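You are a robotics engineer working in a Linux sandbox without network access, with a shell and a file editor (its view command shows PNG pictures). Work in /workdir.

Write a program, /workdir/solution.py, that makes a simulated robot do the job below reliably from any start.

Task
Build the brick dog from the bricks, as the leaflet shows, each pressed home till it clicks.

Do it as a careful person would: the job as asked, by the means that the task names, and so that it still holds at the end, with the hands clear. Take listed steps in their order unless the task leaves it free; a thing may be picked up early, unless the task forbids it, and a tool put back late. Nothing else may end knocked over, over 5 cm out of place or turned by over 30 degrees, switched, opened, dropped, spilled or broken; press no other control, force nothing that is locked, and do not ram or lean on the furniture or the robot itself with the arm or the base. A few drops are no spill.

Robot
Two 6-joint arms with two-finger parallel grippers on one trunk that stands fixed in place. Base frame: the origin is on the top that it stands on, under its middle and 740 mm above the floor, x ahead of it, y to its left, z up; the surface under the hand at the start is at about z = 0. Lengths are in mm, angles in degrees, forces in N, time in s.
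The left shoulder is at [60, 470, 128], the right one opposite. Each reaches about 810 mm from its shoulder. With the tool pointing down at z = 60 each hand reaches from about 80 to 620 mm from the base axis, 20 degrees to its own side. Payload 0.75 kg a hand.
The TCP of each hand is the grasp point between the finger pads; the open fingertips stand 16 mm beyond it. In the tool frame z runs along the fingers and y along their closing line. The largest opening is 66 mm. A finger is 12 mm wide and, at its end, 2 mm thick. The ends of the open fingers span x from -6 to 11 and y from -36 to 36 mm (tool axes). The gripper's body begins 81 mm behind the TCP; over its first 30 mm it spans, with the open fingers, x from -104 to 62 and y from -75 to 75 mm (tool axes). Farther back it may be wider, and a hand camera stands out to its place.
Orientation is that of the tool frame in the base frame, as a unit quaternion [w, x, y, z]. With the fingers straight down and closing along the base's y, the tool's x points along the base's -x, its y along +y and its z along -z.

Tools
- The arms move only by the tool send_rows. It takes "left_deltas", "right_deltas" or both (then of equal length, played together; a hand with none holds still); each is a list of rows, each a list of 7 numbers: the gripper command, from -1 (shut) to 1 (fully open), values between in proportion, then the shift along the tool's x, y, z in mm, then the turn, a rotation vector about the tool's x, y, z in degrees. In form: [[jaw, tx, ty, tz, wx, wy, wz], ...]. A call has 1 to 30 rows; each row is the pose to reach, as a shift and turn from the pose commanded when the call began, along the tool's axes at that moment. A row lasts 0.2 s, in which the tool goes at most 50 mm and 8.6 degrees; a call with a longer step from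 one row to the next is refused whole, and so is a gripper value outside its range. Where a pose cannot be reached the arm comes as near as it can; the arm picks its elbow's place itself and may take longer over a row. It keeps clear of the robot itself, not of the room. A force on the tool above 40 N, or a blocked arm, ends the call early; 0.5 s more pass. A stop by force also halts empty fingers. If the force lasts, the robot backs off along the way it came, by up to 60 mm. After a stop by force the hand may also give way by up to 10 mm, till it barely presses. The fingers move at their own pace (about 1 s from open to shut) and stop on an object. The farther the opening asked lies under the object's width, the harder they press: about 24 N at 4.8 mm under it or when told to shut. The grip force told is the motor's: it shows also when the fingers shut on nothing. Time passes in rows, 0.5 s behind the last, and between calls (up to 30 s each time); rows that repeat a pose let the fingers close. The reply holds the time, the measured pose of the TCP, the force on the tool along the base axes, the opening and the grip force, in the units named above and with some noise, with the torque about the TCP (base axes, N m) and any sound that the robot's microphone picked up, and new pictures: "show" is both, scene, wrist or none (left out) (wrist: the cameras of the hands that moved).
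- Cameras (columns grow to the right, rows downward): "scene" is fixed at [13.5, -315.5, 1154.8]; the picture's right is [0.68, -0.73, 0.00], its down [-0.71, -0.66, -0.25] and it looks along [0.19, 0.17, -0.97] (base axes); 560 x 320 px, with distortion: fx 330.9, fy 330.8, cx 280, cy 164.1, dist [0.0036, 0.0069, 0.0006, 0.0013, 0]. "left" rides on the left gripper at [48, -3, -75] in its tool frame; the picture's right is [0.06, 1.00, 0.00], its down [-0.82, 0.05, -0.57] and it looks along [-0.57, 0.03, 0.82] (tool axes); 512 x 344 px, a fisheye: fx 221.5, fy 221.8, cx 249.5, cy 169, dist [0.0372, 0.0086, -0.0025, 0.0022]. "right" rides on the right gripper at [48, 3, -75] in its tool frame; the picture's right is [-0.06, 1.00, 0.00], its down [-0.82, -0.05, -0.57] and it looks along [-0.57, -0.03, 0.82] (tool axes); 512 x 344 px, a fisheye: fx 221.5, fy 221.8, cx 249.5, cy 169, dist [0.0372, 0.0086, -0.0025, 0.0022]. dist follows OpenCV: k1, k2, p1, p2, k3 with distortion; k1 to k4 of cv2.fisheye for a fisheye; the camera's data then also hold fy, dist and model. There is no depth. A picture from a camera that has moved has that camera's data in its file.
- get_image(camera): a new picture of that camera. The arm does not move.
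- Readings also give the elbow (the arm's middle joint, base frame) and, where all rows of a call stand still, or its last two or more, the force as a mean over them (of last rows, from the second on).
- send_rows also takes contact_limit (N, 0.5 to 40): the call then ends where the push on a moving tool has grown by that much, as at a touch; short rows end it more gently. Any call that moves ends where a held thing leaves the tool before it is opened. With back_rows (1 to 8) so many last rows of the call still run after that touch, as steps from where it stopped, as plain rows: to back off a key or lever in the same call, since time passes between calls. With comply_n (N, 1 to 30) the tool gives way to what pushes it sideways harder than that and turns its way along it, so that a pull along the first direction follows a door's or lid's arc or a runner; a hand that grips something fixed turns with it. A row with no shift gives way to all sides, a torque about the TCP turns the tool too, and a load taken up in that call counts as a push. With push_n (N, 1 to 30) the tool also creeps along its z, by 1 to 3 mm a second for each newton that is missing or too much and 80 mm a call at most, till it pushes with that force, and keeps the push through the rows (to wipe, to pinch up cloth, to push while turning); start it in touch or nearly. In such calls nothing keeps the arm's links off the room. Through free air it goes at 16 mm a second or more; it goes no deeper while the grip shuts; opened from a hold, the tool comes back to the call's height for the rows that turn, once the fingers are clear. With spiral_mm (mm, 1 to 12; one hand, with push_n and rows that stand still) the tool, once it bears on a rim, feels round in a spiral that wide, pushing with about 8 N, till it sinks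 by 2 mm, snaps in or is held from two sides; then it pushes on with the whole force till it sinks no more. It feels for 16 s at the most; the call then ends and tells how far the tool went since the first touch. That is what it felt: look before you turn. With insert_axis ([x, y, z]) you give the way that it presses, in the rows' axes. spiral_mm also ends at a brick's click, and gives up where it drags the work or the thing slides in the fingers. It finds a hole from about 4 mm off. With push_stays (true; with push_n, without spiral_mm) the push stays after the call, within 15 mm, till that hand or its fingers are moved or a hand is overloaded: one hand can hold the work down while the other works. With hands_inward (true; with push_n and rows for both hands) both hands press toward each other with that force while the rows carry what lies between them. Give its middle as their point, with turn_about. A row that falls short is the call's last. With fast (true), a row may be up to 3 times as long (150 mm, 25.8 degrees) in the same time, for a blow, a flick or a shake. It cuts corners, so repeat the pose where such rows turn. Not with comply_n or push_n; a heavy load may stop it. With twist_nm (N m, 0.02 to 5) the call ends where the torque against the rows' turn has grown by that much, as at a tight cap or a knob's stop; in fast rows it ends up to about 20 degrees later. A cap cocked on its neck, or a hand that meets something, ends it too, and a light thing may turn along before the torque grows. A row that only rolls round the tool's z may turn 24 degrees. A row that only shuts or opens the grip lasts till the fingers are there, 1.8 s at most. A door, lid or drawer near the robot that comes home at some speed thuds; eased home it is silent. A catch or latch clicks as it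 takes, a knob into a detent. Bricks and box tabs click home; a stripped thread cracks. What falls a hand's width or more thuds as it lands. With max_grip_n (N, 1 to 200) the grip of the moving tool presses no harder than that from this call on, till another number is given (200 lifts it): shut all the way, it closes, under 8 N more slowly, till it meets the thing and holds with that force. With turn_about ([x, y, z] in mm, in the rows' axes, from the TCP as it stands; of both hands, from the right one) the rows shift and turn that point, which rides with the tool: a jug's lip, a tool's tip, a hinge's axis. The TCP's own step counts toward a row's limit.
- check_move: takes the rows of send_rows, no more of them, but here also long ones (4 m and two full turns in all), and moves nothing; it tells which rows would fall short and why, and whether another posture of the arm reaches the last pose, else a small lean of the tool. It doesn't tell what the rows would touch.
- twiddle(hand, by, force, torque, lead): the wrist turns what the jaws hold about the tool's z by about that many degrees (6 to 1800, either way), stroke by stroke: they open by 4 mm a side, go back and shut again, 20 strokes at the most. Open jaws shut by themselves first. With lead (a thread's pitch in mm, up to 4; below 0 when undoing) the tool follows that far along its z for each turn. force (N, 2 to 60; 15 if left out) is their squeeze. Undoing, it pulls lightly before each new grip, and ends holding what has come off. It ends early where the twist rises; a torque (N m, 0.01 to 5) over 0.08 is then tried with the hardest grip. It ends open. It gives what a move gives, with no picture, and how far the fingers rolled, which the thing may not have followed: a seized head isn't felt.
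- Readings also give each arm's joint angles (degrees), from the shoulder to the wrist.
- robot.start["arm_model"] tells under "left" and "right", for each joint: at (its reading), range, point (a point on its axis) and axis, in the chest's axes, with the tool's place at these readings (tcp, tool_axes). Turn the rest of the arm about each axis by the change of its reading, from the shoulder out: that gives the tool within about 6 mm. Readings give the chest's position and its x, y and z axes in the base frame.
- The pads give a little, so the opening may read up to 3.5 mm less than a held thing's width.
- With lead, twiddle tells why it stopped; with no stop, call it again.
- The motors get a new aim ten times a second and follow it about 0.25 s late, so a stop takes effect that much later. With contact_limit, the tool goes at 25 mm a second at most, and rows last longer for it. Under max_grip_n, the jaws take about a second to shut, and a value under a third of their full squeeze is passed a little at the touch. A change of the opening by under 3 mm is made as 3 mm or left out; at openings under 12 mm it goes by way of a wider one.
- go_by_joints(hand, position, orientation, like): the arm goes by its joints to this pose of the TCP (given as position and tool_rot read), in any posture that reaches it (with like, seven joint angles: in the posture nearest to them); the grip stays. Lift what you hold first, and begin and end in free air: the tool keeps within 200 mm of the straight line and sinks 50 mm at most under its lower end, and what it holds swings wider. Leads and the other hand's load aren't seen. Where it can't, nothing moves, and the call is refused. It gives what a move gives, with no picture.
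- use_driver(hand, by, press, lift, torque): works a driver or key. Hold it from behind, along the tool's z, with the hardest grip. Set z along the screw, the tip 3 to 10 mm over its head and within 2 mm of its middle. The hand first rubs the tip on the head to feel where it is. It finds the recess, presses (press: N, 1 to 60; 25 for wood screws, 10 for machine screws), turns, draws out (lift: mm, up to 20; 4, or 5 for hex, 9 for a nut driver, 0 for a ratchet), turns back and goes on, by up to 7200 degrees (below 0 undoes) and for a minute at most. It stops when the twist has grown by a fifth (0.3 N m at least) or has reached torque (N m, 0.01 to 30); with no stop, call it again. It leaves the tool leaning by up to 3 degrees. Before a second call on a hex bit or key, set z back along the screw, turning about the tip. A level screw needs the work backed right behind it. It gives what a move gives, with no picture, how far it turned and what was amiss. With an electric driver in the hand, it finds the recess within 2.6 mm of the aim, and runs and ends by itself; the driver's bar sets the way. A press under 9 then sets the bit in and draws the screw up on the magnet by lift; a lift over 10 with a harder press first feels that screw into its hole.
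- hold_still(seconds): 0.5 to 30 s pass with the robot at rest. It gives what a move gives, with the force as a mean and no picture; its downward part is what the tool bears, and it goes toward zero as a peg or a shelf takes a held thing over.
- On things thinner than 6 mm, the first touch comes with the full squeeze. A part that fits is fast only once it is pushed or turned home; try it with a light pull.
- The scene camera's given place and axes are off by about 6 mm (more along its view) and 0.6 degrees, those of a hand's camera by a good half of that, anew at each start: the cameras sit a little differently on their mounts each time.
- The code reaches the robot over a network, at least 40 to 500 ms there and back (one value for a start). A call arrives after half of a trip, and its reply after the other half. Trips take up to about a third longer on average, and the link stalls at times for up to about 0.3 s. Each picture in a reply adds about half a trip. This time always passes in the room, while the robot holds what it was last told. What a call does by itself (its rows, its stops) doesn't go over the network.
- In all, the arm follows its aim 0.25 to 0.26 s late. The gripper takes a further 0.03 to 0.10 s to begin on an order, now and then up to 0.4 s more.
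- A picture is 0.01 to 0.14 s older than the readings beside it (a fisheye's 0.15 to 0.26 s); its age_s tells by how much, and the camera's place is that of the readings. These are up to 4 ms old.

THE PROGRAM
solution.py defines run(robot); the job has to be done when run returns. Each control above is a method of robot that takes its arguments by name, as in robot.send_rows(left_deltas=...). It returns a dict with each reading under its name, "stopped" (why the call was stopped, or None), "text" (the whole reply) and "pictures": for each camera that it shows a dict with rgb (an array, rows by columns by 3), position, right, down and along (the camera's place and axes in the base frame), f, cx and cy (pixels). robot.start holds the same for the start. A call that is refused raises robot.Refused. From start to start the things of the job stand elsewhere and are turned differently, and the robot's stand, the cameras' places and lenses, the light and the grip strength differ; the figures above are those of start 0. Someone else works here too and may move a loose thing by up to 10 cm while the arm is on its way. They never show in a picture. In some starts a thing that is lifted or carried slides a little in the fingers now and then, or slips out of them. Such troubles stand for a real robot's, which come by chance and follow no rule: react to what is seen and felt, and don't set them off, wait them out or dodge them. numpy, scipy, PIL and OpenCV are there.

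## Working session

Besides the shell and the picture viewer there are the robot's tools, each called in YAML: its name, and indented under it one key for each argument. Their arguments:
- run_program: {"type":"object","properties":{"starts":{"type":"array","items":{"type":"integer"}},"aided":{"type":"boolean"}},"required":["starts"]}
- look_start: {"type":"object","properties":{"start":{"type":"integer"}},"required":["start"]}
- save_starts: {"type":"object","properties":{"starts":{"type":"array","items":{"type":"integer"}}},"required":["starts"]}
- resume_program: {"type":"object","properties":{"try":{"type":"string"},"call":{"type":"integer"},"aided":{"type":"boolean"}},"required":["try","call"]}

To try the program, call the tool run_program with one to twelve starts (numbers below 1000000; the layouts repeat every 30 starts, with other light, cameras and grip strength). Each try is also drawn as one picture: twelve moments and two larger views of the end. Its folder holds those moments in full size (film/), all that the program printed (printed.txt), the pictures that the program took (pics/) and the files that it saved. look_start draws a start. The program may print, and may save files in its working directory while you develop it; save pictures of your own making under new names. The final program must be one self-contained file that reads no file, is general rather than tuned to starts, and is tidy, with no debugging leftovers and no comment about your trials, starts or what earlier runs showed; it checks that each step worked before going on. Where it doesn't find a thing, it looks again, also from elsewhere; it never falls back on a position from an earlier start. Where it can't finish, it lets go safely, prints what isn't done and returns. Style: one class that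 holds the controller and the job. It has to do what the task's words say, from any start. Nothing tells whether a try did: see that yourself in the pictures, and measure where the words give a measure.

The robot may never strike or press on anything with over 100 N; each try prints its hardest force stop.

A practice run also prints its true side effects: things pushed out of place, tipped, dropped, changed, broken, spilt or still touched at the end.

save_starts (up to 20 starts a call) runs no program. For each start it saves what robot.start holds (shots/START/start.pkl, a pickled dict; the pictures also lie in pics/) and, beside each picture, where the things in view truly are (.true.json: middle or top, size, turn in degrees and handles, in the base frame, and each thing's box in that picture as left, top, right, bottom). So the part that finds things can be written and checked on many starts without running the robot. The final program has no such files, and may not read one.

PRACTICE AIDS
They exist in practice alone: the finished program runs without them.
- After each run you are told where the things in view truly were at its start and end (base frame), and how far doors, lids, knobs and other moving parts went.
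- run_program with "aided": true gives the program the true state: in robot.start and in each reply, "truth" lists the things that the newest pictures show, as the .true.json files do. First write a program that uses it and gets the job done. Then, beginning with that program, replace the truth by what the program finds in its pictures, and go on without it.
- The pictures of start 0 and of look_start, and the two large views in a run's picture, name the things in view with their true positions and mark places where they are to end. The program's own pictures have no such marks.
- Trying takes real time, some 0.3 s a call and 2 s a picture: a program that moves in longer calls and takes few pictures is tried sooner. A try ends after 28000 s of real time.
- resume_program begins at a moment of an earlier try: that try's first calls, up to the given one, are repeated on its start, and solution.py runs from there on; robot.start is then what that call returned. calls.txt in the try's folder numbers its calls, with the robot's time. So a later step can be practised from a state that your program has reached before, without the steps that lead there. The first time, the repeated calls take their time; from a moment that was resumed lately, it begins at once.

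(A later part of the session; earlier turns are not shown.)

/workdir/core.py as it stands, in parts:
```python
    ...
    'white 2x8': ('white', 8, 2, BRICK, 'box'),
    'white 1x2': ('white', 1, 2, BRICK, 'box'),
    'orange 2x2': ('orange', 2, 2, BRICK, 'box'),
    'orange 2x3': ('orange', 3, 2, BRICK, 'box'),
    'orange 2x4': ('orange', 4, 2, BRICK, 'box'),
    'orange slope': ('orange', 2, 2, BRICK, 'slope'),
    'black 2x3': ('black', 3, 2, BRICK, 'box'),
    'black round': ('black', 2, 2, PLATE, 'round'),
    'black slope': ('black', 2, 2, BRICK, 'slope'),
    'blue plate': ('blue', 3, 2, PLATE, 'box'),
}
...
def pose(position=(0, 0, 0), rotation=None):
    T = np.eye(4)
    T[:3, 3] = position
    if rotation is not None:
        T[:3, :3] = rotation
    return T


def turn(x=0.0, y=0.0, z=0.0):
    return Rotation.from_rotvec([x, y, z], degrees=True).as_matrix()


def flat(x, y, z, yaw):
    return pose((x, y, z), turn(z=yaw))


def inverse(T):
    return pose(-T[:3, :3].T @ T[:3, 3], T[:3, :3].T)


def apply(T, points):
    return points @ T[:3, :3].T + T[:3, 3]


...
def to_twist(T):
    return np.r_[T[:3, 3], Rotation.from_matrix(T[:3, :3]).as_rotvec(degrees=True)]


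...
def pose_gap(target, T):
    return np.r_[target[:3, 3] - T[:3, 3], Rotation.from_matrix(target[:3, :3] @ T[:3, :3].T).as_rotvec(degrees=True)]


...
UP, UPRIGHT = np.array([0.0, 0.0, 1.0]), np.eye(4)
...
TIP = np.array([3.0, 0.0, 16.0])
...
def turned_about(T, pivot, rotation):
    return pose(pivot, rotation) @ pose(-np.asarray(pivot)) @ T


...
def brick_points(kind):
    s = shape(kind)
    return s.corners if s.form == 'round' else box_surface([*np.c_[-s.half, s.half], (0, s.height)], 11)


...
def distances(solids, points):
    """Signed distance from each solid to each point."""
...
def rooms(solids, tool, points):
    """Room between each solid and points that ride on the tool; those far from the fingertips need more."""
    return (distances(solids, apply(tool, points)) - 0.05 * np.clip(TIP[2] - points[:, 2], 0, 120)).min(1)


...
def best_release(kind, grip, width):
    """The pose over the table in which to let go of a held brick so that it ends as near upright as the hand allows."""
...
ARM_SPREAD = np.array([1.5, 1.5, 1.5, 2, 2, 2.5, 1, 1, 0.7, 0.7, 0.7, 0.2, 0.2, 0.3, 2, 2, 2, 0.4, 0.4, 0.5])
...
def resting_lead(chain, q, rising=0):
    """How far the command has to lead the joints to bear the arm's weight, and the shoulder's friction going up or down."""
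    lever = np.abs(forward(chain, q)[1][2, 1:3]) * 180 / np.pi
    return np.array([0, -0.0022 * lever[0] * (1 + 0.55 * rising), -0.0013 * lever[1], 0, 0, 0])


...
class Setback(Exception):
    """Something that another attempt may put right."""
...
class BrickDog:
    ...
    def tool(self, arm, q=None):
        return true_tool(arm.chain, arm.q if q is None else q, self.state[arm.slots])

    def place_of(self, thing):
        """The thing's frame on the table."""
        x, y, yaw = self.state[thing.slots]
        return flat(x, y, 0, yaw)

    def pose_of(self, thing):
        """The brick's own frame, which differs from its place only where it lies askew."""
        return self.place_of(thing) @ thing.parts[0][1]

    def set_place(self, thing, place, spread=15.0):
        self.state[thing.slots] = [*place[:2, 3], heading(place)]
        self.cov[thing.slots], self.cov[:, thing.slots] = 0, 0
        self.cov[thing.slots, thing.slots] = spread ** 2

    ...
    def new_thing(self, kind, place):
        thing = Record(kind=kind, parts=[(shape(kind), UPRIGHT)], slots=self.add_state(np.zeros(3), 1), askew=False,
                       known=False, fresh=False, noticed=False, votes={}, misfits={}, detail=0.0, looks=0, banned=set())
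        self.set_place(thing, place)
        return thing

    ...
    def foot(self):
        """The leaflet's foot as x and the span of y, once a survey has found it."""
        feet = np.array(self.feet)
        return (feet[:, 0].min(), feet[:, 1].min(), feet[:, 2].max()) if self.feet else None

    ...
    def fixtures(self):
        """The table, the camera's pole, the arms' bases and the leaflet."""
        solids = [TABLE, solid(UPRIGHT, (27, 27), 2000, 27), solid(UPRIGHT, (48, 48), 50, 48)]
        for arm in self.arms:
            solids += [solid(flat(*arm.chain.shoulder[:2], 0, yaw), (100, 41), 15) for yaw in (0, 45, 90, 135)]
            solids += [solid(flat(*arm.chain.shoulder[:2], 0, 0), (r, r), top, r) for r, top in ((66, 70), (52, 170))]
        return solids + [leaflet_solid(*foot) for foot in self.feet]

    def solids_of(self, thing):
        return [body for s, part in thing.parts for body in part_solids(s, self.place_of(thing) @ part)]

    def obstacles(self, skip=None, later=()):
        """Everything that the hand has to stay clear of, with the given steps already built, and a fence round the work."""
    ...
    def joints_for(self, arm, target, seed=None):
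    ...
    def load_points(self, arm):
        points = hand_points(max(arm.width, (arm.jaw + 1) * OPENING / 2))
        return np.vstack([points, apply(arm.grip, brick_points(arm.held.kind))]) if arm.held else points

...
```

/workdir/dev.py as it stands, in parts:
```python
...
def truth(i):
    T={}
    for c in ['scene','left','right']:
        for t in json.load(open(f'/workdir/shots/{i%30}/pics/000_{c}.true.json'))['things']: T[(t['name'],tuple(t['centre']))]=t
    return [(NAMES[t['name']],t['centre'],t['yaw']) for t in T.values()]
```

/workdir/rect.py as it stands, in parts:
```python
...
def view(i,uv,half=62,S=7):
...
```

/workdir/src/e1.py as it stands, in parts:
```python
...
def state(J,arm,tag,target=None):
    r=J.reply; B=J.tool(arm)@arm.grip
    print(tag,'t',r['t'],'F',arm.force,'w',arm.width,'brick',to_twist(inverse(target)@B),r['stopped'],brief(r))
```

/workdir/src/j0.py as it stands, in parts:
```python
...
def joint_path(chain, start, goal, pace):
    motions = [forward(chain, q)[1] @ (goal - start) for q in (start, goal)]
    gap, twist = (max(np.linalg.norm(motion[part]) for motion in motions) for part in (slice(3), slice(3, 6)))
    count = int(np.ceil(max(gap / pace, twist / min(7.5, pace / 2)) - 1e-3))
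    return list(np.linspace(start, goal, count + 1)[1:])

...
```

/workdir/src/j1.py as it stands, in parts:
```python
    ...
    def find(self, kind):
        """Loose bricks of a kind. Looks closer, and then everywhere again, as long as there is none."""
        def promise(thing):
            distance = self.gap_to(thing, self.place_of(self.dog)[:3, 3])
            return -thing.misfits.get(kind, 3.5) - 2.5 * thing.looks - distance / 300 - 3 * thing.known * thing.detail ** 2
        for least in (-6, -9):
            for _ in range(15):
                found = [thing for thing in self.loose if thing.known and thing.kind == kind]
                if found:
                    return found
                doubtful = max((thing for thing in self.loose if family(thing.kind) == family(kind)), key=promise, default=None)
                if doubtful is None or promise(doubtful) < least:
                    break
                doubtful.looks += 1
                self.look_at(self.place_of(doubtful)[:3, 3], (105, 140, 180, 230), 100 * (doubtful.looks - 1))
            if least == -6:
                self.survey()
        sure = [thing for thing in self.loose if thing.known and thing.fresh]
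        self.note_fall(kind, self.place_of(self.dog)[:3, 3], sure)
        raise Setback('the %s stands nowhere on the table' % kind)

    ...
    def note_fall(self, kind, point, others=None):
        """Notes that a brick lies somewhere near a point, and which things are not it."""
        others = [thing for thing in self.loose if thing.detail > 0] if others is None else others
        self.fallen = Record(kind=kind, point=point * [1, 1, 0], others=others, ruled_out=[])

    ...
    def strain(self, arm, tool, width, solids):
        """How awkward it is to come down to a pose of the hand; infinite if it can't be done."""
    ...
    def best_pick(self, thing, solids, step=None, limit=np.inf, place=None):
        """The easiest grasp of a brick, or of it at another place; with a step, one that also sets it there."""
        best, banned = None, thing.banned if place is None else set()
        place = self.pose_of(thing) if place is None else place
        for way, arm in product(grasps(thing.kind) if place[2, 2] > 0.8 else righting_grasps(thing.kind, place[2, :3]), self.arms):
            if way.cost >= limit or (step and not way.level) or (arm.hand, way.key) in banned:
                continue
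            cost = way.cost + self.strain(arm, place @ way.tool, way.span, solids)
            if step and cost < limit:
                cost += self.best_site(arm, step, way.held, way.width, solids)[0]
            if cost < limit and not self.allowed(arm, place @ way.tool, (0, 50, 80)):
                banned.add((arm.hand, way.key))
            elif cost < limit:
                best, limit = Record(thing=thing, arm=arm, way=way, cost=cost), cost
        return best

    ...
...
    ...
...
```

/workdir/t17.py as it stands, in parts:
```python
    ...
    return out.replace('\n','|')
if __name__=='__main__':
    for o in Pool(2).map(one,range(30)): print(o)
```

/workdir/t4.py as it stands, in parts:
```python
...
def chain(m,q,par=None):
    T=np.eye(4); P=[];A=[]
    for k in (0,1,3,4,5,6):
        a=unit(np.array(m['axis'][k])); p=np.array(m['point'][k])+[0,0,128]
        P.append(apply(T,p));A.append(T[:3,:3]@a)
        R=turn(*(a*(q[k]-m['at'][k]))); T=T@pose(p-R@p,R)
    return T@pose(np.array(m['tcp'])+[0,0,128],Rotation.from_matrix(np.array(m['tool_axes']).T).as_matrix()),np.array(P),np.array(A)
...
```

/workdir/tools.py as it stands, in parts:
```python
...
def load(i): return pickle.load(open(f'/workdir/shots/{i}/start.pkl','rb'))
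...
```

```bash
        spans = np.array([np.linalg.norm((spots - other.chain.shoulder)[:, :2], axis=1) for other in self.arms])
        site = apply(self.place_of(self.dog), step.site[:3, 3])
        builder = min(self.arms, key=lambda other: np.linalg.norm(site - other.chain.shoulder))
        far = spans[[other is arm or other is builder for other in self.arms]].max(0)
        room = np.minimum(distances([s for s in then if s is not TABLE], spots).min(0), 70 if lie is UPRIGHT else 100)
        worth = room - np.maximum(far - 480, 0) * 0.4 - np.linalg.norm(spots - self.tool(arm)[:3, 3], axis=1) * 0.03
        worth -= 1000 * ((room < 30) | (spans.min(0) < 235) | (np.linalg.norm(spots, axis=1) < 130))
        for rank, k in enumerate(np.argsort(-worth)[:80]):
            for yaw in range(0, 360, 30):
                place, bound = flat(*spots[k, :2], 0, yaw), best.cost if best else np.inf
                points = apply(place @ lie, brick_points(thing.kind))
                if (k, yaw) in thing.banned or distances([s for s in now if s is not TABLE], points).min() < 14:
                    continue
                cost = self.strain(arm, place @ lie @ inverse(arm.grip), thing.width, now)
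                if cost < bound and lie is UPRIGHT:
                    plan = self.best_pick(thing, then, step, min(bound - cost, limit), place)
                    cost += plan.cost if plan else limit + 10
                if cost < bound:
                    best = Record(place=place, cost=cost, key=(k, yaw))
            if best and best.cost < limit - DETOUR + 1.5 + 0.5 * rank:
                break
        if best is None:
            raise Setback('there is no free place on the table')
        thing.banned.add(best.key)
        return best.place

    # Fine moves

    def shake_in(self, arm, target, show=False):
        """Comes to rest at a pose. The joints stick, so they are shaken less and less, and their lead is learnt."""
        goal = self.reach(arm, target, arm.q)
        path = joint_path(arm.chain, arm.command, goal + arm.lead, 6)
        if not self.play(arm, path + [goal + arm.lead + (-1) ** k * (1 - k / 10) * DITHER for k in range(11)], show):
            raise Setback('a move was stopped')
        arm.lead += 0.6 * (goal - arm.q)
        return pose_gap(target, self.tool(arm))

    def settle(self, arm, target, tolerance, tries=4):
        return any((np.abs(self.shake_in(arm, target)[:3]) < tolerance).all() for _ in range(tries))

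    def set_jaw(self, arm, width):
        arm.jaw = float(np.clip(2 * width / OPENING - 1, -1, 1))
        self.play(arm, [arm.command] * 2)

    def roomy_opening(self, tool, width, solids):
        room = {extra: clearance(solids, raised(tool, 3), hand_points(width + extra)) for extra in (8, 11, 14, 17)}
        return width + max(room, key=lambda extra: min(room[extra], extra / 2))

    def lift(self, arm, height, show=False, first=25 * UP):
        """Raises the hand, beginning with the shift given."""
        shifts = first, first * [1, 1, 0] + height * UP
        self.follow(arm, [self.reach(arm, pose(shift) @ self.tool(arm), arm.q) for shift in shifts], 9, show)

    def withdraw(self, arm):
        """Gets the hand up into free air after something went wrong."""
        if arm.held and arm.width < arm.held.width - 6:
            self.lose(arm)
        if clearance(self.obstacles(), self.tool(arm), self.load_points(arm)) < 15 or not arm.exact:
            self.lift(arm, 40)
        if not arm.held:
            arm.jaw = 1.0

    def press(self, arm, above, first, most, gently=False):
        """Pushes straight down on a brick that stands so far above its seat, harder step by step, then eases off.
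        Ends at a sound, where something gives way, or at a force: the first until the studs are in, then the most."""
        start, sounds, force = self.tool(arm), self.sounds, 0
        for _ in range(20):
            force = max(force, arm.push)
            depth = start[2, 3] - self.tool(arm)[2, 3]
            goal = self.joints_for(arm, raised(start, -depth), arm.q)
            limit = most if above - depth < 3.4 else first
            if self.sounds > sounds or goal is None or depth > above + (0.6 if gently else 2) or arm.push > limit:
                break
            torque = -forward(arm.chain, arm.q)[1][2] * 180 / np.pi * (2.5 if gently else 5)
            if not self.play(arm, [arm.command + torque / STIFFNESS + 0.5 * (goal - arm.q)]):
                break
        self.play(arm, joint_path(arm.chain, arm.command, arm.q + resting_lead(arm.chain, arm.q), 8) or [arm.command])
        return force

    def touch_down(self, arm, target, beside):
        """Lands on a pose: all joints but the shoulder are shaken to their last angles just above it, coming from
        beside it, until they are right; then the shoulder alone lowers the hand."""
        goal, start = (self.joints_for(arm, T, arm.q) for T in (target, beside))
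        if goal is None or start is None:
            raise Setback('the site is out of reach')
        J = forward(arm.chain, goal)[1]
        rise = np.eye(6)[1] / J[2, 1]
        lead = resting_lead(arm.chain, goal, -1)
        for count in range(8):
            path = [goal + 4 * rise + lead + (1 - k / 10) * ((-1) ** k * DITHER + start - goal) for k in range(11)]
            if not self.play(arm, joint_path(arm.chain, arm.command, path[0], 4)[:-1] + path):
                raise Setback('a move was stopped')
            height = J[2] @ (arm.q - goal)
            miss = arm.q - goal - height * rise
            if np.linalg.norm(J[:2] @ miss) < 0.45 + 0.04 * count:
                break
            lead -= miss * [1, 0, 1, 1, 1, 1] / (count + 1.5)
        self.play(arm, list(np.linspace(arm.command, arm.command - height * rise + [0, 0.35, 0, 0, 0, 0], 6)[1:]), show=True)

    # Handling

    def approach(self, plan):
        """Brings the hand over the brick in two looks. Returns whether the brick is still where the plan had it."""
        arm, thing, kind = plan.arm, plan.thing, plan.thing.kind
        for height in (80, 50):
            before = self.pose_of(thing)
            self.travel(arm, self.reach(arm, raised(before @ plan.way.tool, height), pivot=before[:3, 3]))
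            view = self.scan(arm)
            if not any(thing is other for other in self.loose) or thing.kind != kind:
                return False
            if not thing.fresh and not self.sight(arm, view, thing, 2.0):
                self.doubt(thing)
                return False
            if np.abs(to_twist(inverse(before) @ self.pose_of(thing))).max() > 12:
                return False
        return True

    def doubt(self, thing):
        thing.known, thing.votes = False, {}
        if thing.askew:
            self.forget(thing)
            self.note_fall(thing.kind, self.place_of(thing)[:3, 3])

    def pick(self, things, step=None):
        """Goes to the best of the bricks and takes it. Returns the arm, or None if the close look changed the plan."""
        def above(height):
            return raised(self.pose_of(thing) @ way.tool, height)
        plan = self.plan_pick(things, step)
        arm, thing, way = plan.arm, plan.thing, plan.way
        thing.banned.add((arm.hand, way.key))
        if not self.approach(plan):
            thing.banned.discard((arm.hand, way.key))
            return None
        solids, thin = self.obstacles(thing), shape(thing.kind).height == PLATE
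        if self.strain(arm, above(0), way.span, solids) == np.inf:
            return None
        opening = self.roomy_opening(above(0), way.span, solids)
        arm.jaw = 2 * opening / OPENING - 1
        top = apply(self.pose_of(thing), hull_points(thing.kind))[:, 2].max() - apply(above(0), TIP)[2]
        self.follow(arm, [self.reach(arm, above(max(top, 16) + 11), arm.q)], 12)
        self.shake_in(arm, above(top + 6.5), show=True)
        before = self.pose_of(thing)
        if not self.sight(arm, self.look(arm), thing) or np.abs(to_twist(inverse(before) @ self.pose_of(thing))).max() > 4 + 4 * thing.askew:
            raise Setback('the %s is not under the fingers' % thing.kind)
        if not self.settle(arm, above(0), (2, 2, 0.8 if thin else 1.5)) and abs(pose_gap(above(0), self.tool(arm))[2]) > 3:
            raise Setback('the fingers do not get down beside the %s' % thing.kind)
        slid = (inverse(self.tool(arm)) @ self.pose_of(thing) - inverse(way.tool))[:3, 3] * [1, 0, 1]
        arm.grip = pose(slid) @ inverse(way.held)
        self.set_jaw(arm, 0)
        if abs(arm.width - way.width + 1) > 4:
            self.set_jaw(arm, opening)
            raise Setback('the fingers missed the %s' % thing.kind)
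        self.forget(thing)
        arm.held, thing.width, thing.match, thing.failures = thing, way.width, 0.6, 0
        thing.askew, thing.parts = False, [(shape(thing.kind), UPRIGHT)]
        points, solids = self.load_points(arm), [s for s in solids if s is not TABLE]
        shifts = [np.array([*radius * direction, 4]) for radius in (3, 6) for direction in COMPASS[::2]]
        self.lift(arm, 30, True, max([4 * UP] + shifts, key=lambda s: min(clearance(solids, pose(s) @ self.tool(arm), points), 4)))
        self.check_grip(arm, self.look(arm))
        return arm

    def release(self, arm, solids, first=25 * UP):
        opening, arm.held = self.roomy_opening(self.tool(arm), arm.held.width, solids), None
        self.set_jaw(arm, opening)
        self.lift(arm, 40, first=first)
        arm.jaw = 1.0

    def put_down(self, arm, step):
        """Puts the held brick on the table, as near upright as can be."""
        def over(height):
            return raised(place @ lie @ inverse(arm.grip), height)
        thing, lie = arm.held, best_release(arm.held.kind, arm.grip, arm.held.width).lie
        place = self.free_place(arm, step, lie)
        self.travel(arm, self.reach(arm, over(45)))
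        self.check_grip(arm, self.scan(arm))
        solids = self.obstacles()
        if self.strain(arm, over(1), thing.width, solids) == np.inf:
            raise Setback('the place on the table is not free')
        self.follow(arm, [self.reach(arm, over(12), arm.q)], 12)
        self.settle(arm, over(0), (5, 5, 1.5), 3)
        if lie is UPRIGHT and not thing.failures:
            self.set_place(thing, self.tool(arm) @ arm.grip, 2.0)
            thing.banned = set()
            self.loose.append(thing)
        else:
            self.note_fall(thing.kind, place[:3, 3])
        self.release(arm, solids, 25 * UP if lie is UPRIGHT else -35 * self.tool(arm)[:3, 2])

    def take_stock(self, arm, site, looseness=1.0):
        """Sees the dog and the held brick in one picture. Returns how the brick lies from its site."""
        view = self.look(arm)
        self.check_grip(arm, view)
        self.dog_seen = self.spot_dog(arm, view, looseness)
        return lying_of(arm.held.kind, site, inverse(self.dog.seen @ site) @ self.tool(arm) @ arm.grip)

    def over_site(self, arm, site, height, shift=(0, 0)):
        return self.dog.seen @ pose((*shift, height)) @ site @ inverse(arm.grip)

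    def bring(self, arm, step, site):
        """Brings the held brick close over its site in three looks. Returns whether the plan still holds."""
        for height in (55, 30, 15):
            if height > 15:
                self.dog.seen = self.place_of(self.dog)
                self.travel(arm, self.reach(arm, self.over_site(arm, site, height, 3 * step.away)))
            elif self.strain(arm, self.over_site(arm, site, 0), arm.held.width, self.obstacles()) == np.inf:
                arm.held.failures += 1
                return False
            else:
                if step.away.any():
                    self.shake_in(arm, self.over_site(arm, site, 29, 4 * step.away))
                self.follow(arm, [self.reach(arm, self.over_site(arm, site, height, 4 * step.away), arm.q)], 5, show=True)
            before = self.dog.seen
            self.take_stock(arm, site, 0.1 if height > 15 else 1.0)
            if not self.dog_seen:
                raise Setback('the plate is not where it was')
            if np.abs(to_twist(inverse(before) @ self.dog.seen)).max() > 12:
                return False
        return True

    def attach(self, arm, step, site):
        """Sets the held brick on its studs, presses it and lets go. Where it lands on the studs' tops, it tries again."""
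        sounds, bias = self.sounds, np.zeros(2)
        for attempt in range(8):
            aim = 0.7 * COMPASS[7 * attempt % 24] * (attempt > 3) - 0.6 * step.away - bias
            self.touch_down(arm, *(self.over_site(arm, site, STUD_HEIGHT, aim + k * step.away) for k in (0, 3)))
            lying = self.take_stock(arm, site)
            if lying.above < STUD_HEIGHT + 1:
                bias = np.clip(bias + 0.3 * lying.shift, -1, 1)
            for aside in (1.3, 0.5):
                if self.sounds > sounds or lying.aside > aside:
                    break
                force = self.press(arm, lying.above, 29 if lying.aside < 0.5 else 16, 29, step.overhangs)
                lying = lying if self.sounds > sounds else self.take_stock(arm, site)
                if force > 26 or lying.above < 1:
                    break
            caught = self.sounds > sounds or (lying.above < 3.3 and lying.aside < 1) or (lying.above < 4.2 and lying.aside < 0.5)
            if not caught:
                landed = arm.q
                self.follow(arm, [self.reach(arm, self.over_site(arm, site, 15, 3 * step.away), arm.q)], 5, show=True)
                self.take_stock(arm, site)
                caught = not self.dog_seen  # the plate has come up with the brick
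                if caught:
                    self.follow(arm, [landed], 3)
            if caught:
                solids = self.obstacles()
                self.dog.parts.append((shape(step.kind), step.site))
                return self.release(arm, solids)
        arm.held.failures += 2
        raise Setback('the %s does not find its studs' % step.kind)

    def standing(self, arm, step):
        """How the piece of a step lies on the dog, or None if it isn't there."""
        view = self.look(arm)
        self.dog_seen = self.spot_dog(arm, view, 1.0)
        if not self.dog_seen:
            raise Setback('the plate is not where it was')
        T = inverse(view.camera) @ self.dog.seen @ step.site
        covers = finger_covers(inverse(arm.mount @ T), arm.width)
        covers += [(s, inverse(step.site) @ place) for s, place in self.dog.parts[1:] if place is not step.site]
        fits = [fit_edges(view, T @ pose(shift), [(shape(step.kind), UPRIGHT)], covers, (2, 2, 3, 2, 2, 2))
                for shift in ((0, 0, 0), (0, 0, 3), (2, 0, 0), (-2, 0, 0), (0, 2, 0), (0, -2, 0))]
        fit = max(fits, key=lambda fit: fit.match)
        return lying_of(step.kind, step.site, inverse(T) @ fit.T) if fit.match > 0.33 else None

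    def push_home(self, step):
        """Pushes with the fingertips on a piece that has not clicked, or on the head after its joint has popped."""
        def cost(option):
            arm, tool = option
            return self.strain(arm, raised(self.place_of(self.dog) @ tool, 3), opening - 8, solids) - 40 * (-1 - tool[2, 2])
        necks = [other for other in self.steps[:step.number + 1] if other.on_neck]
        pushed = necks[-1] if necks and self.pops and step.pushes % 2 == 0 else step
        (tools, opening), solids = pushing_poses(pushed), self.obstacles()
        arm, tool = min(product(self.arms, tools), key=cost)
        self.travel(arm, self.reach(arm, raised(self.place_of(self.dog) @ tool, 30)))
        lying, before = self.standing(arm, pushed), self.place_of(self.dog)
        if pushed is step and (lying is None or lying.aside > (5 if self.pops else 1.5)):
            self.dog.parts.pop()
            self.note_fall(step.kind, (before @ step.site)[:3, 3])
            raise Setback('the %s has come off again' % step.kind)
        arm.jaw = 2 * opening / OPENING - 1
        target, above = self.dog.seen @ tool, max(lying.above, 0) if lying else 1.0
        self.follow(arm, [self.reach(arm, raised(target, 15), arm.q)], 5)
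        self.touch_down(arm, raised(target, above), raised(target, above))
        self.press(arm, above + 1, 38, 38)
        step.pushes += 1
        if lying and lying.above < 0.8 and step.pushes > (3 if self.pops else 1):
            self.joints = step.number + 1
        self.lift(arm, 30)
        arm.jaw = 1.0

    # The job

    def make_room(self, step):
        """Moves aside a brick that would be too hard to grasp once the dog beside it has grown. Returns whether it did."""
        for thing in self.loose:
            uses = [later for later in self.steps[step.number + 1:] if thing.known and later.kind == thing.kind]
            if not uses or thing.looks > 5 or self.gap_to(thing, self.place_of(self.dog)[:3, 3]) > 200:
                continue
            now, then = (self.best_pick(thing, self.obstacles(thing, self.steps[step.number:end]))
                         for end in (step.number, min(step.number + 1, uses[-1].number)))
            if now and (then is None or then.cost > now.cost + 3):
                thing.looks += 2
                arm = self.pick([thing])
                if arm:
                    self.put_down(arm, uses[-1])
                return True
        return False

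    def deliver(self, arm, step):
        """Builds the held brick in if it is the step's and the grip suits, or else puts it down."""
        thing, solids = arm.held, self.obstacles()
        thing.failures += 2 * (thing.match < 0.35)
        if thing.kind == step.kind and thing.failures < 2 and arm.grip[2, 2] < -0.79 and abs(arm.grip[1, 2]) < 0.07:
            cost, site = self.best_site(arm, step, inverse(arm.grip), thing.width, solids)
            if cost < self.allowance(step, solids) + 1:
                if self.bring(arm, step, site):
                    self.attach(arm, step, site)
                return
        self.put_down(arm, next((later for later in self.steps[step.number:] if later.kind == thing.kind), step))
        step.relays += thing.kind == step.kind

    def advance(self, step):
        """Does the next thing that the step needs."""
        arm = next((arm for arm in self.arms if arm.held), None)
        askew = [thing for thing in self.loose if thing.askew]
        if not self.dog_seen:
            self.find_dog(arm and [arm])
        elif arm:
            self.deliver(arm, step)
        elif self.fallen:
            self.hunt()
        elif len(self.dog.parts) > step.number + 1:
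            self.push_home(step)
        elif askew:
            self.pick(askew, step if askew[0].kind == step.kind else None)
        elif not self.make_room(step):
            self.pick(self.find(step.kind), step)

    def choose_direction(self):
        """The plate is the same either way round: the dog faces the way that is easier to build."""
        totals = []
        for _ in range(2):
            self.state[self.dog.slots[2]] += 180
            totals.append(sum(min(20, self.easiest(step, self.obstacles(later=self.steps[:step.number]))) for step in self.steps))
        self.state[self.dog.slots[2]] += 180 * (totals[0] < totals[1])

    def persist(self, action, finished, what):
        """Repeats an action until something holds, getting the hands clear after each setback."""
        troubled = False
        for _ in range(MOST_ATTEMPTS):
            try:
                for arm in self.arms if troubled else ():
                    self.withdraw(arm)
                if finished():
                    return
                troubled = False
                action()
            except (Setback, self.robot.Refused) as trouble:
                self.report(trouble)
                troubled = True
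        if not finished():
            raise Defeat('gave up on ' + what)

    def is_done(self, step):
        return len(self.dog.parts) > step.number + 1 and self.joints > step.number

    def build(self):
        self.persist(self.find_dog, lambda: self.dog_seen, 'finding the plate')
        self.choose_direction()
        for step in self.steps:
            self.joints, self.pops = step.number, 0
            self.persist(lambda: self.advance(step), lambda: self.is_done(step), 'the ' + step.kind)

    def clear_away(self):
        """Puts down what a hand still holds and parks both arms."""
        for arm in self.arms:
            self.withdraw(arm)
            if arm.held:
                self.put_down(arm, self.steps[len(self.dog.parts) - 1])
        for arm in self.arms:
            self.park(arm)

    def report(self, trouble):
        print('Trying again:', trouble)

    def work(self):
        try:
            self.build()
            print('The dog is built, and every piece has been pressed home.')
        except Defeat as defeat:
            missing = self.steps[min(self.joints, len(self.dog.parts) - 1) if self.dog else 0:]
            print('Not finished: %s. Not on yet: %s.' % (defeat, ', '.join(step.kind for step in missing)))
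        try:
            self.persist(self.clear_away, lambda: all(arm.parked for arm in self.arms), 'parking the arms')
        except Defeat as defeat:
            print('Not finished: %s.' % defeat)
E
cat > src/z0.py <<'E'

def run(robot):
    BrickDog(robot).work()
E
cat > fmt.py <<'E'
import re,sys
L=''.join(open('src/%s.py'%n).read() for n in sys.argv[2:]).split('\n'); out=[]; top=None
for l in L:
    if l and not l[0].isspace() and l[0] not in ')}]':
        start=l.startswith(('def ','class ','@','# '))
        prev=next((x for x in out[::-1] if x.strip()),None)
        if prev is not None and not prev.startswith('@') and ((start and not prev.startswith('# ')) or top in('def ','clas')):
            while out[-1]=='': out.pop()
            out+=['','']
        top=l[:4]
    out.append(l)
open(sys.argv[1],'w').write('\n'.join(out).rstrip('\n')+'\n')
E
cat > mk.sh <<'E'
cd /workdir; python fmt.py core.py v0 k0 d0 g0 p0 j0 j1; python fmt.py final.py v0 k0 d0 g0 p0 j0 j1 z0
cat core.py src/dev_tail.py $1 > solution.py; cd tmp; python -c "import sys; sys.path.insert(0,'..'); import solution"
E
sed -i '1s/^$/\n# Kinematics of an arm; its third joint is fixed\n/' src/k0.py; head -5 src/k0.py; python fmt.py core.py v0 k0 d0 g0 p0 j0 j1; python -c "import core"; python -m pyflakes core.py; awk 'length>130' core.py | wc -l
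```

```text
# Kinematics of an arm; its third joint is fixed

JOINTS = [0, 1, 3, 4, 5, 6]
OPENING, WRIST, STRETCH = 66.0, 200.0, 602.0
10
python3.13: No module named pyflakes
```

```bash
cd /workdir && python - <<'E'
def sub(path, pairs):
    s=open(path).read()
    for a,b in pairs:
        assert s.count(a)==1,(path,a,s.count(a))
        s=s.replace(a,b)
    open(path,'w').write(s)
sub('src/j1.py',[
('''        sure = [thing for thing in self.loose if thing.known and thing.fresh]
        self.note_fall(kind, self.place_of(self.dog)[:3, 3], sure)
''','''        self.note_fall(kind, self.place_of(self.dog)[:3, 3], [])
'''),
('''            cost = way.cost + self.strain(arm, place @ way.tool, way.span, solids)
''','''            cost = way.cost + 20 * (place @ way.tool)[2, 1] ** 2 + self.strain(arm, place @ way.tool, way.span, solids)
'''),
])
E
cat > ed.py <<'E'
def sub(path, *pairs):
    s=open('/workdir/src/%s.py'%path).read()
    for a,b in pairs:
        assert s.count(a)==1,(path,a,s.count(a))
        s=s.replace(a,b)
    open('/workdir/src/%s.py'%path,'w').write(s)
E
cat > src/dev_tail.py <<'E'

import pickle, time, traceback, base64, zlib
np.set_printoptions(suppress=True, precision=2, linewidth=160)
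def brief(r):
    return [l[:230] for l in r['text'].split('\n') if not l.startswith(('left_','right_','chest','t:','truth','right joints','left joints','stops so far'))]
OUT=open('dev.txt','w'); RESUME=None
class Counting:
    def __init__(self,robot): self.r=robot; self.n=0; self.asks=0; self.start=robot.start; self.Refused=robot.Refused
    def __getattr__(self,name):
        def f(**k):
            self.n+=1; self.asks+=name=='check_move'
            return getattr(self.r,name)(**k)
        return f
class Dev(BrickDog):
    def __init__(self, robot):
        self.log=[]; self.t=0; self.forces=[]; self.snaps={}; robot=Counting(robot); self.robot=robot
        if RESUME:
            robot.n,d=pickle.loads(zlib.decompress(base64.b64decode(RESUME))); self.__dict__.update(d); self.pictures={}; self.reply={}
        else: super().__init__(robot)
    @property
    def calls(self): return self.robot.n
    def say(self,*a): print('[%d %.0f]'%(self.calls,self.t),*a,file=OUT,flush=True)
    def read(self, reply):
        super().read(reply); self.t=reply['t']; self.reply=reply
        b=brief(reply)
        if self.calls>0 and (b and b!=['heard: click'] or reply['stopped']): self.say('  reply',b)
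    def advance(self,step):
        self.snaps[self.calls]=zlib.compress(pickle.dumps((self.calls,{k:v for k,v in self.__dict__.items() if k not in('robot','log','snaps','pictures','reply')})))
        super().advance(step)
    def build(self):
        if not RESUME: return super().build()
        first=min(self.joints,len(self.dog.parts)-1)
        for step in self.steps[first:]:
            if step.number>first: self.joints,self.pops=step.number,0
            self.persist(lambda: self.advance(step), lambda: self.is_done(step), 'the ' + step.kind)
    def is_done(self,step):
        r=super().is_done(step)
        if r: self.say('DONE',step.number,step.kind,'pushes',step.pushes,'pops',self.pops,'asks',self.robot.asks)
        return r
    def look(self, arm):
        if arm.hand not in self.pictures:
            self.pictures[arm.hand]=self.robot.get_image(camera=arm.hand)['pictures'][arm.hand]
        p=dict(self.pictures[arm.hand]); v=super().look(arm)
        p['rgb']=cv2.imencode('.png',p['rgb'])[1]
        self.log.append(dict(picture=p,camera=v.camera.copy(),hand=arm.hand,q=arm.q.copy(),tool=self.tool(arm),mount=arm.mount,width=arm.width,t=self.t,call=self.calls,fits=[],
                             held=arm.held and arm.held.kind,grip=getattr(arm,'grip',None),who=[f.name for f in traceback.extract_stack()[-5:-1]],foot=self.foot(),
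                             fallen=self.fallen and self.fallen.kind,dog=self.dog and (self.place_of(self.dog),len(self.dog.parts)),truth=self.reply.get('truth')))
        return v
    def measure(self, arm, view, thing, T, slack=None):
        f=super().measure(arm, view, thing, T, slack)
        self.log[-1]['fits'].append((thing.kind,f.match,f.count,f.T,f.uv.astype(np.float32))); return f
    def update(self, arm, view, thing, fit):
        before=self.state[thing.slots].copy(); ok=super().update(arm, view, thing, fit)
        self.log[-1]['camera']=view.camera.copy()
        if not ok: self.say('  rejected',thing.kind,round(fit.match,2),fit.count,to_twist(inverse(self.place_of(thing))@view.camera@fit.T))
        elif thing is self.dog and np.abs(before-self.state[thing.slots]).max()>5: self.say('  dog moved',before,self.state[thing.slots])
        return ok
    def report(self,trouble): self.say('SETBACK',trouble)
    def check_grip(self,arm,view):
        g=arm.grip; f=super().check_grip(arm,view); d=to_twist(arm.grip@inverse(g)); d[:3]=arm.grip[:3,3]-g[:3,3]
        self.log[-1]['fits'].append(('held',f.match,f.count,f.T,f.uv.astype(np.float32)))
        if np.abs(d).max()>1.2 or f.match<.45: self.say('  grip %.2f %d'%(f.match,f.count),d)
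        return f
    def take_stock(self,arm,site,looseness=1.0):
        l=super().take_stock(arm,site,looseness)
        if not self.dog_seen: self.say('  UNSEEN dog',[(f[0],round(f[1],2),f[2]) for f in self.log[-1]['fits']])
        if l.above<9: self.say('  lying aside %.2f above %.2f'%(l.aside,l.above),to_twist(l.gap),'F',arm.push,'n',getattr(self,'tries',0),'m %.2f %.2f'%(self.log[-1]['fits'][0][1],self.log[-1]['fits'][-1][1]))
        return l
    def press(self,arm,*a):
        self.forces=[]; z=self.tool(arm)[2,3]; c=self.joints; r=super().press(arm,*a)
        self.say('  press',' '.join('%.0f/%.1f%s'%(f,z-h,s) for f,h,s in self.forces)); return r
    def play(self,arm,path,show=False):
        r=super().play(arm,path,show); self.forces=self.forces[-40:]+[(arm.push,float(self.tool(arm)[2,3]),''.join(re.findall('heard:(.*)',self.reply['text'])))]; return r
    def touch_down(self,arm,target,beside):
        c=self.calls; super().touch_down(arm,target,beside); self.tries=self.calls-c-1
    def plan_pick(self,things,step=None):
        p=super().plan_pick(things,step); T=self.pose_of(p.thing)@p.way.tool
        self.say('plan',p.thing.kind,self.state[p.thing.slots],p.arm.hand,'cost %.1f/%.1f'%(p.cost,p.way.cost),p.way.key,'ASKEW %s'%self.pose_of(p.thing)[2] if p.thing.askew else ''); return p
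    def put_down(self,arm,step):
        r=best_release(arm.held.kind,arm.grip,arm.held.width); self.say('put down',arm.held.kind,'' if r.lie is UPRIGHT else ('FLIP',r.lie[2],round(r.cost,1)))
        super().put_down(arm,step); self.say('  at',self.tool(arm)[:3,3])
    def look_at(self,centre,heights,twist=0,arms=None): self.say('look at',centre[:2],round(heights[0])); return super().look_at(centre,heights,twist,arms)
    def survey(self):
        super().survey(); self.say('SURVEYED known',sum(t.known for t in self.loose),'unknown',sum(not t.known for t in self.loose),'foot',np.round(self.foot() or 0))
    def standing(self,arm,step):
        l=super().standing(arm,step); self.say('TOP PRESS',step.number,'standing',l and to_twist(l.gap)); return l
    def spot_fallen(self,view,near,radius):
        g=super().spot_fallen(view,near,radius)
        if g: self.log[-1]['fits'].append(('FALLEN',g.fit.match,g.fit.count,g.fit.T,g.fit.uv.astype(np.float32)))
        self.say('  fallen?',g and (g.middle,g.place[2],round(g.fit.match,2),round(g.score,1))); return g
    def is_gone(self,view,thing):
        g=super().is_gone(view,thing)
        if g and thing.known: self.say('  gone',thing.kind,self.state[thing.slots],thing.noticed)
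        return g
    def settle(self,arm,target,tolerance,tries=4):
        c=self.calls; r=super().settle(arm,target,tolerance,tries)
        if not r: self.say('  settle',r,self.calls-c,pose_gap(target,self.tool(arm)))
        return r
    def inventory(self):
        return [(t.kind,t.known,self.state[t.slots].round(1).tolist(),round(t.detail,2),{k:round(v,2) for k,v in t.votes.items()}) for t in self.loose]
    def save(self):
        pickle.dump(dict(log=self.log,loose=self.inventory(),dog=self.dog and self.state[self.dog.slots]),open('log.pkl','wb'))
        pickle.dump(self.snaps,open('snaps.pkl','wb'))

def run(robot):
    J=Dev(robot); t0=time.process_time()
    try: J.work()
    except Exception: J.say(traceback.format_exc())
    finally: J.save()
    print('parts',J.dog and len(J.dog.parts)-1,'joints',J.joints,'sounds',J.sounds,'t',J.t,'cpu %.0f'%(time.process_time()-t0))
E
cat > mock.py <<'E'
"""kinematic mock: planner logic only"""
from dev import *
from core import *
import sys,traceback
from multiprocessing import Pool
class Refused(Exception): pass
class Mock(BrickDog):
    def __init__(self,i,seed):
        self.out=[]; self.rng=np.random.default_rng(seed*100+i); self.seed=seed; self.calls=0; self.worst=(99,''); self.asks=0; self.puts=0
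        super().__init__(Record(start=load(i),Refused=Refused))
        for k,c,y in truth(i):
            if k=='base': self.dog=self.new_thing('base',flat(c[0],c[1],0,y))
            else: self.add(k,flat(c[0],c[1],0,y))
        X=max(self.state[t.slots[0]] for t in self.loose+[self.dog])
        near=[self.state[t.slots[0]] for t in self.loose if abs(self.state[t.slots[1]]+80)<270]
        self.feet=[(max(470,max(near)+45,self.state[self.dog.slots[0]]+110),-290,130)]
        for need in ['black slope']*2+['white 1x2','black round','orange 2x4','orange slope','blue plate']:
            if sum(t.kind==need for t in self.loose)<sum(s.kind==need for s in self.steps):
                t=self.add(need,flat(300,-100,0,0)); self.shove(t,260,18)
        if seed:
            for t in self.rng.choice(len(self.loose),4): self.shove(self.loose[t],100,5)
            if seed>1: self.shove(self.dog,100,5)
        for a in self.arms: self.state[a.slots]=self.rng.normal(0,ARM_SPREAD*.6); a.exact=True
        self.dog_seen=True
    def add(self,k,P):
        t=self.new_thing(k,P); t.known=True; t.detail=1; self.loose.append(t); return t
    def shove(self,t,r,gap):
        P=self.place_of(t)
        for _ in range(300):
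            Q=pose((*self.rng.uniform(-r,r,2)*.75,0))@P@flat(0,0,0,self.rng.uniform(-30,30))
            S=[b for o in self.loose+[self.dog] if o is not t for b in self.solids_of(o)]+self.fixtures()[1:]
            d=min(np.linalg.norm((Q[:3,3]-a.chain.shoulder)[:2]) for a in self.arms)
            if distances(S,apply(Q,brick_points(t.kind))).min()>gap and Q[0,3]>60 and 135<d<(560 if t is self.dog else 620): self.set_place(t,Q); return
    def say(self,*a): self.out.append(' '.join(map(str,a)))
    def report(self,t): self.say('SETBACK',len(self.dog.parts)-1,t)
    def play(self,arm,path,show=False):
        self.calls+=1; who=[f.name for f in traceback.extract_stack()[-4:-1]]
        if 'go' in who:
            S,P=self.obstacles(),self.load_points(arm)
            c=min(distances(S,apply(self.tool(arm,q-resting_lead(arm.chain,q)),P)).min() for q in path)
            if c<self.worst[0]: self.worst=(round(c,1),len(self.dog.parts)-1)
        arm.command=path[-1].copy(); arm.parked=False
        arm.q=arm.command-resting_lead(arm.chain,arm.command,-1)
        if arm.jaw>-.99: arm.width=(arm.jaw+1)*33
        elif not arm.held: arm.width=self.way.width-1
        return True
    def plan_pick(self,things,step=None):
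        p=super().plan_pick(things,step); self.way=p.way; return p
    def allowed(self,arm,T,heights=(0,)):
        inward=(arm.chain.shoulder-T[:3,3])*[1,1,0]; r=np.linalg.norm(inward)
        if r>=215: return True
        self.asks+=1; u=inward/r
        return r>147+35*abs(T[:3,1]@u)+25*(T[:3,0]@u<-.5)+45*(T[:3,2]@u)*-1
    def look(self,arm): return None
    def scan(self,arm):
        for t in self.loose: t.fresh=True
        self.dog_seen=True
    def sight(self,*a): return True
    def spot_dog(self,*a): self.dog.seen=self.place_of(self.dog); return True
    def check_grip(self,arm,view):
        if self.seed and self.rng.random()<.1: arm.grip=turned_about(arm.grip,TIP-3*UP,turn(y=self.rng.normal(0,3)))
    def touch_down(self,arm,target,beside):
        goal,start=(self.joints_for(arm,T,arm.q) for T in (target,beside))
        if goal is None or start is None: raise Setback('the site is out of reach')
        self.play(arm,[goal+resting_lead(arm.chain,goal,-1)])
    def press(self,arm,above,first,most,gently=False):
        if most>30 or self.rng.random()<.6:
            if most<30 or self.rng.random()<.7: self.joints+=1; self.sounds+=1
            if gently and self.rng.random()<.5: self.joints-=1; self.pops+=1
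        else: self.play(arm,[arm.command+[0,.0,0,0,0,0]])
        return 28
    def standing(self,arm,step): self.spot_dog(); return Record(aside=0,above=0)
    def take_stock(self,arm,site,looseness=1):
        l=super().take_stock(arm,site); l.above=min(l.above,3); return l
    def put_down(self,arm,step): self.puts+=1; super().put_down(arm,step)
    def hunt(self): f=self.fallen; self.fallen=None; self.say('HUNT',f.kind); self.add(f.kind,flat(*f.point,0))
    def find_dog(self,arms=None): self.dog_seen=True
    def work(self):
        try: self.build(); self.clear_away()
        except Exception as e: self.say('FAILED',traceback.format_exc()[-600:] if not isinstance(e,Defeat) else e)
def one(a):
    t=time.process_time(); J=Mock(*a); J.work(); o=[]
    for l in J.out:
        if o and o[-1][0]==l: o[-1][1]+=1
        else: o.append([l,1])
    return '%s puts %d asks %d worst %s cpu %.0f %s'%(a,J.puts,J.asks,J.worst,time.process_time()-t,'; '.join('%s x%d'%tuple(x) for x in o)[-700:])
if __name__=='__main__':
    for o in Pool(2).imap(one,[(i,s) for s in eval(sys.argv[2]) for i in eval(sys.argv[1])]): print(o,flush=True)
E
export OMP_NUM_THREADS=1 OPENBLAS_NUM_THREADS=1; sh mk.sh && time python mock.py "[0,1,4,6]" "[0]"
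```

```text
(0, 0) puts 3 asks 50 worst (np.float64(7.4), 14) cpu 22 FAILED ~~^^
  File "/workdir/core.py", line 1894, in <lambda>
    self.persist(lambda: self.advance(step), lambda: self.is_done(step), 'the ' + step.kind)
                         ~~~~~~~~~~~~^^^^^^
  File "/workdir/core.py", line 1859, in advance
    self.pick(self.find(step.kind), step)
              ~~~~~~~~~^^^^^^^^^^^
  File "/workdir/core.py", line 1381, in find
    self.survey()
    ~~~~~~~~~~~^^
  File "/workdir/core.py", line 1346, in survey
    view.camera = self.tool(view.arm, q) @ view.arm.mount
                            ^^^^^^^^
AttributeError: 'NoneType' object has no attribute 'arm'
 x1
(1, 0) puts 0 asks 5 worst (np.float64(6.5), 14) cpu 22 FAILED ~~^^
  File "/workdir/core.py", line 1894, in <lambda>
    self.persist(lambda: self.advance(step), lambda: self.is_done(step), 'the ' + step.kind)
                         ~~~~~~~~~~~~^^^^^^
  File "/workdir/core.py", line 1859, in advance
    self.pick(self.find(step.kind), step)
              ~~~~~~~~~^^^^^^^^^^^
  File "/workdir/core.py", line 1381, in find
    self.survey()
    ~~~~~~~~~~~^^
  File "/workdir/core.py", line 1346, in survey
    view.camera = self.tool(view.arm, q) @ view.arm.mount
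                            ^^^^^^^^
AttributeError: 'NoneType' object has no attribute 'arm'
 x1
(4, 0) puts 5 asks 102 worst (np.float64(7.6), 14) cpu 44 FAILED ~~^^
  File "/workdir/core.py", line 1894, in <lambda>
    self.persist(lambda: self.advance(step), lambda: self.is_done(step), 'the ' + step.kind)
                         ~~~~~~~~~~~~^^^^^^
  File "/workdir/core.py", line 1859, in advance
    self.pick(self.find(step.kind), step)
              ~~~~~~~~~^^^^^^^^^^^
  File "/workdir/core.py", line 1381, in find
    self.survey()
    ~~~~~~~~~~~^^
  File "/workdir/core.py", line 1346, in survey
    view.camera = self.tool(view.arm, q) @ view.arm.mount
                            ^^^^^^^^
AttributeError: 'NoneType' object has no attribute 'arm'
 x1
(6, 0) puts 3 asks 4 worst (np.float64(4.3), 13) cpu 25 FAILED ~~^^
  File "/workdir/core.py", line 1894, in <lambda>
    self.persist(lambda: self.advance(step), lambda: self.is_done(step), 'the ' + step.kind)
                         ~~~~~~~~~~~~^^^^^^
  File "/workdir/core.py", line 1859, in advance
    self.pick(self.find(step.kind), step)
              ~~~~~~~~~^^^^^^^^^^^
  File "/workdir/core.py", line 1381, in find
    self.survey()
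    ~~~~~~~~~~~^^
  File "/workdir/core.py", line 1346, in survey
    view.camera = self.tool(view.arm, q) @ view.arm.mount
                            ^^^^^^^^
AttributeError: 'NoneType' object has no attribute 'arm'
 x1
real	1m6.567s
user	1m53.160s
sys	0m0.337s
```

```bash
cd /workdir && export OMP_NUM_THREADS=1 OPENBLAS_NUM_THREADS=1 && sed -i "s/for need in \['black slope'\]\*2+.*:$/for need in [s.kind for s in self.steps]:/" mock.py && sed -i "s/self.worst=(round(c,1)/self.worst=(round(float(c),1)/" mock.py && wc -l core.py && time timeout 560 python mock.py "range(30)" "[1]" | cut -c1-330
```

```text
1918 core.py
(0, 1) puts 3 asks 51 worst (7.3, 17) cpu 24 
(1, 1) puts 1 asks 5 worst (4.5, 8) cpu 23 
(2, 1) puts 5 asks 6 worst (4.9, 14) cpu 29 
(3, 1) puts 2 asks 86 worst (7.8, 17) cpu 25 
(4, 1) puts 5 asks 102 worst (7.6, 14) cpu 44 
(5, 1) puts 3 asks 25 worst (6.7, 16) cpu 21 
(6, 1) puts 3 asks 5 worst (3.5, 13) cpu 26 
(7, 1) puts 1 asks 84 worst (1.5, 5) cpu 23 
(8, 1) puts 7 asks 6 worst (-24.7, 3) cpu 34 SETBACK 3 there is no free way x5
(9, 1) puts 3 asks 44 worst (7.5, 14) cpu 19 
(10, 1) puts 5 asks 19 worst (6.8, 17) cpu 27 
(11, 1) puts 3 asks 2 worst (7.1, 16) cpu 22 
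(12, 1) puts 2 asks 67 worst (7.3, 8) cpu 26 
(13, 1) puts 2 asks 63 worst (6.5, 16) cpu 23 
(14, 1) puts 0 asks 143 worst (4.9, 8) cpu 23 
(15, 1) puts 2 asks 9 worst (4.8, 7) cpu 27 
(16, 1) puts 3 asks 16 worst (4.2, 7) cpu 21 
(17, 1) puts 4 asks 53 worst (7.2, 14) cpu 23 
(18, 1) puts 6 asks 0 worst (3.9, 8) cpu 79 HUNT black slope x1
(19, 1) puts 2 asks 8 worst (7.4, 8) cpu 20 
(20, 1) puts 3 asks 1 worst (7.2, 17) cpu 19 
(21, 1) puts 1 asks 2 worst (4.7, 7) cpu 26 
real	9m20.013s
user	0m0.315s
sys	0m0.047s
```

```bash
cd /workdir && export OMP_NUM_THREADS=1 OPENBLAS_NUM_THREADS=1 && cat > t20.py <<'E'
from mock import *
class M(Mock):
    def route(self,arm,goal):
        S,P=self.obstacles(),self.load_points(arm)
        def d(q):
            r=rooms(S,self.tool(arm,q),P); k=r.argmin(); return round(float(r[k]),1),inverse(S[k].back)[:3,3].round(),S[k].half.round(),S[k].top
        try: w=super().route(arm,goal); ok=1
        except Setback: ok=0; w=[goal]
        path=[q for a,b in zip([arm.q]+w,w) for q in joint_path(arm.chain,a,b,25)] or [goal]
        m=min(path,key=lambda q:d(q)[0])
        if not ok or d(m)[0]<1.5:
            print(len(self.dog.parts)-1,'ok',ok,arm.hand,arm.held and arm.held.kind,[f.name for f in traceback.extract_stack()[-6:-3]],'\n  from',self.tool(arm)[:3,3],arm.q,d(arm.q),'\n  to',self.tool(arm,goal)[:3,3],goal,d(goal),'\n  worst',self.tool(arm,m)[:3,3],d(m))
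        if not ok: raise Setback('no way')
        return w
J=M(*eval(sys.argv[1])); J.work(); print(J.out)
E
python t20.py 8,1 | head -30 & python t20.py 7,1 | head -12; wait
```

```text
[]
3 ok 0 left orange 2x2 ['advance', 'deliver', 'bring'] 
  from [  13.58 -147.26   70.61] [ 91.42  54.    36.19  11.25  77.27 -41.87] (11.7, array([0., 0., 0.]), array([27., 27.]), 2000) 
  to [ 12.37 157.27 105.13] [ 97.74 -10.65 127.71   3.07  47.34  -6.61] (33.1, array([0., 0., 0.]), array([27., 27.]), 2000) 
  worst [  3.75 -36.84 124.08] (-32.3, array([0., 0., 0.]), array([27., 27.]), 2000)
3 ok 0 left orange 2x2 ['advance', 'deliver', 'bring'] 
  from [  13.58 -147.24  110.56] [ 91.45  55.39  25.86  10.98  86.06 -40.17] (11.7, array([0., 0., 0.]), array([27., 27.]), 2000) 
  to [ 12.37 157.27 105.13] [ 97.74 -10.65 127.71   3.07  47.34  -6.61] (33.1, array([0., 0., 0.]), array([27., 27.]), 2000) 
  worst [  3.12   9.44 143.91] (-31.0, array([0., 0., 0.]), array([27., 27.]), 2000)
3 ok 0 left orange 2x2 ['advance', 'deliver', 'bring'] 
  from [  13.58 -147.23  150.53] [ 91.41  53.43  22.39  11.15  88.46 -39.75] (6.9, array([0., 0., 0.]), array([27., 27.]), 2000) 
  to [ 12.37 157.27 105.13] [ 97.74 -10.65 127.71   3.07  47.34  -6.61] (33.1, array([0., 0., 0.]), array([27., 27.]), 2000) 
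  worst [  2.4  -38.3  164.85] (-32.4, array([0., 0., 0.]), array([27., 27.]), 2000)
3 ok 0 left orange 2x2 ['advance', 'deliver', 'bring'] 
  from [  13.71 -145.47  206.71] [ 91.31  44.64  29.8   11.66  82.49 -40.95] (-5.3, array([0., 0., 0.]), array([27., 27.]), 2000) 
  to [ 12.37 157.27 105.13] [ 97.74 -10.65 127.71   3.07  47.34  -6.61] (33.1, array([0., 0., 0.]), array([27., 27.]), 2000) 
  worst [  3.72 -54.45 191.22] (-32.2, array([0., 0., 0.]), array([27., 27.]), 2000)
3 ok 0 left orange 2x2 ['advance', 'deliver', 'bring'] 
  from [  13.86 -142.25  262.81] [ 91.2   38.49  32.28  12.22  78.76 -41.75] (-16.8, array([0., 0., 0.]), array([27., 27.]), 2000) 
  to [ 12.37 157.27 105.13] [ 97.74 -10.65 127.71   3.07  47.34  -6.61] (33.1, array([0., 0., 0.]), array([27., 27.]), 2000) 
  worst [  3.44 -28.74 205.34] (-32.0, array([0., 0., 0.]), array([27., 27.]), 2000)
3 ok 1 left orange 2x2 ['advance', 'deliver', 'bring'] 
  from [  14.01 -137.58  318.75] [ 91.1   34.05  31.8   12.77  76.26 -42.3 ] (-26.7, array([0., 0., 0.]), array([27., 27.]), 2000) 
  to [ 12.37 157.27 105.13] [ 97.74 -10.65 127.71   3.07  47.34  -6.61] (33.1, array([0., 0., 0.]), array([27., 27.]), 2000) 
  worst [ 30.55 -26.56 361.36] (-31.4, array([0., 0., 0.]), array([27., 27.]), 2000)
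15 ok 1 left orange 2x2 ['advance', 'deliver', 'bring'] 
  from [128.77  -4.03  63.22] [ 82.36  29.59  79.85   0.06  69.65 -35.25] (10.9, array([0., 0., 0.]), array([27., 27.]), 2000) 
  to [ 88.67 132.95 206.48] [ 85.82  -2.43  96.99   0.14  85.58 -16.92] (7.7, array([0., 0., 0.]), array([27., 27.]), 2000) 
  worst [ 93.   113.6  196.21] (0.2, array([0., 0., 0.]), array([27., 27.]), 2000)
['SETBACK 3 no way', 'SETBACK 3 no way', 'SETBACK 3 no way', 'SETBACK 3 no way', 'SETBACK 3 no way']
```

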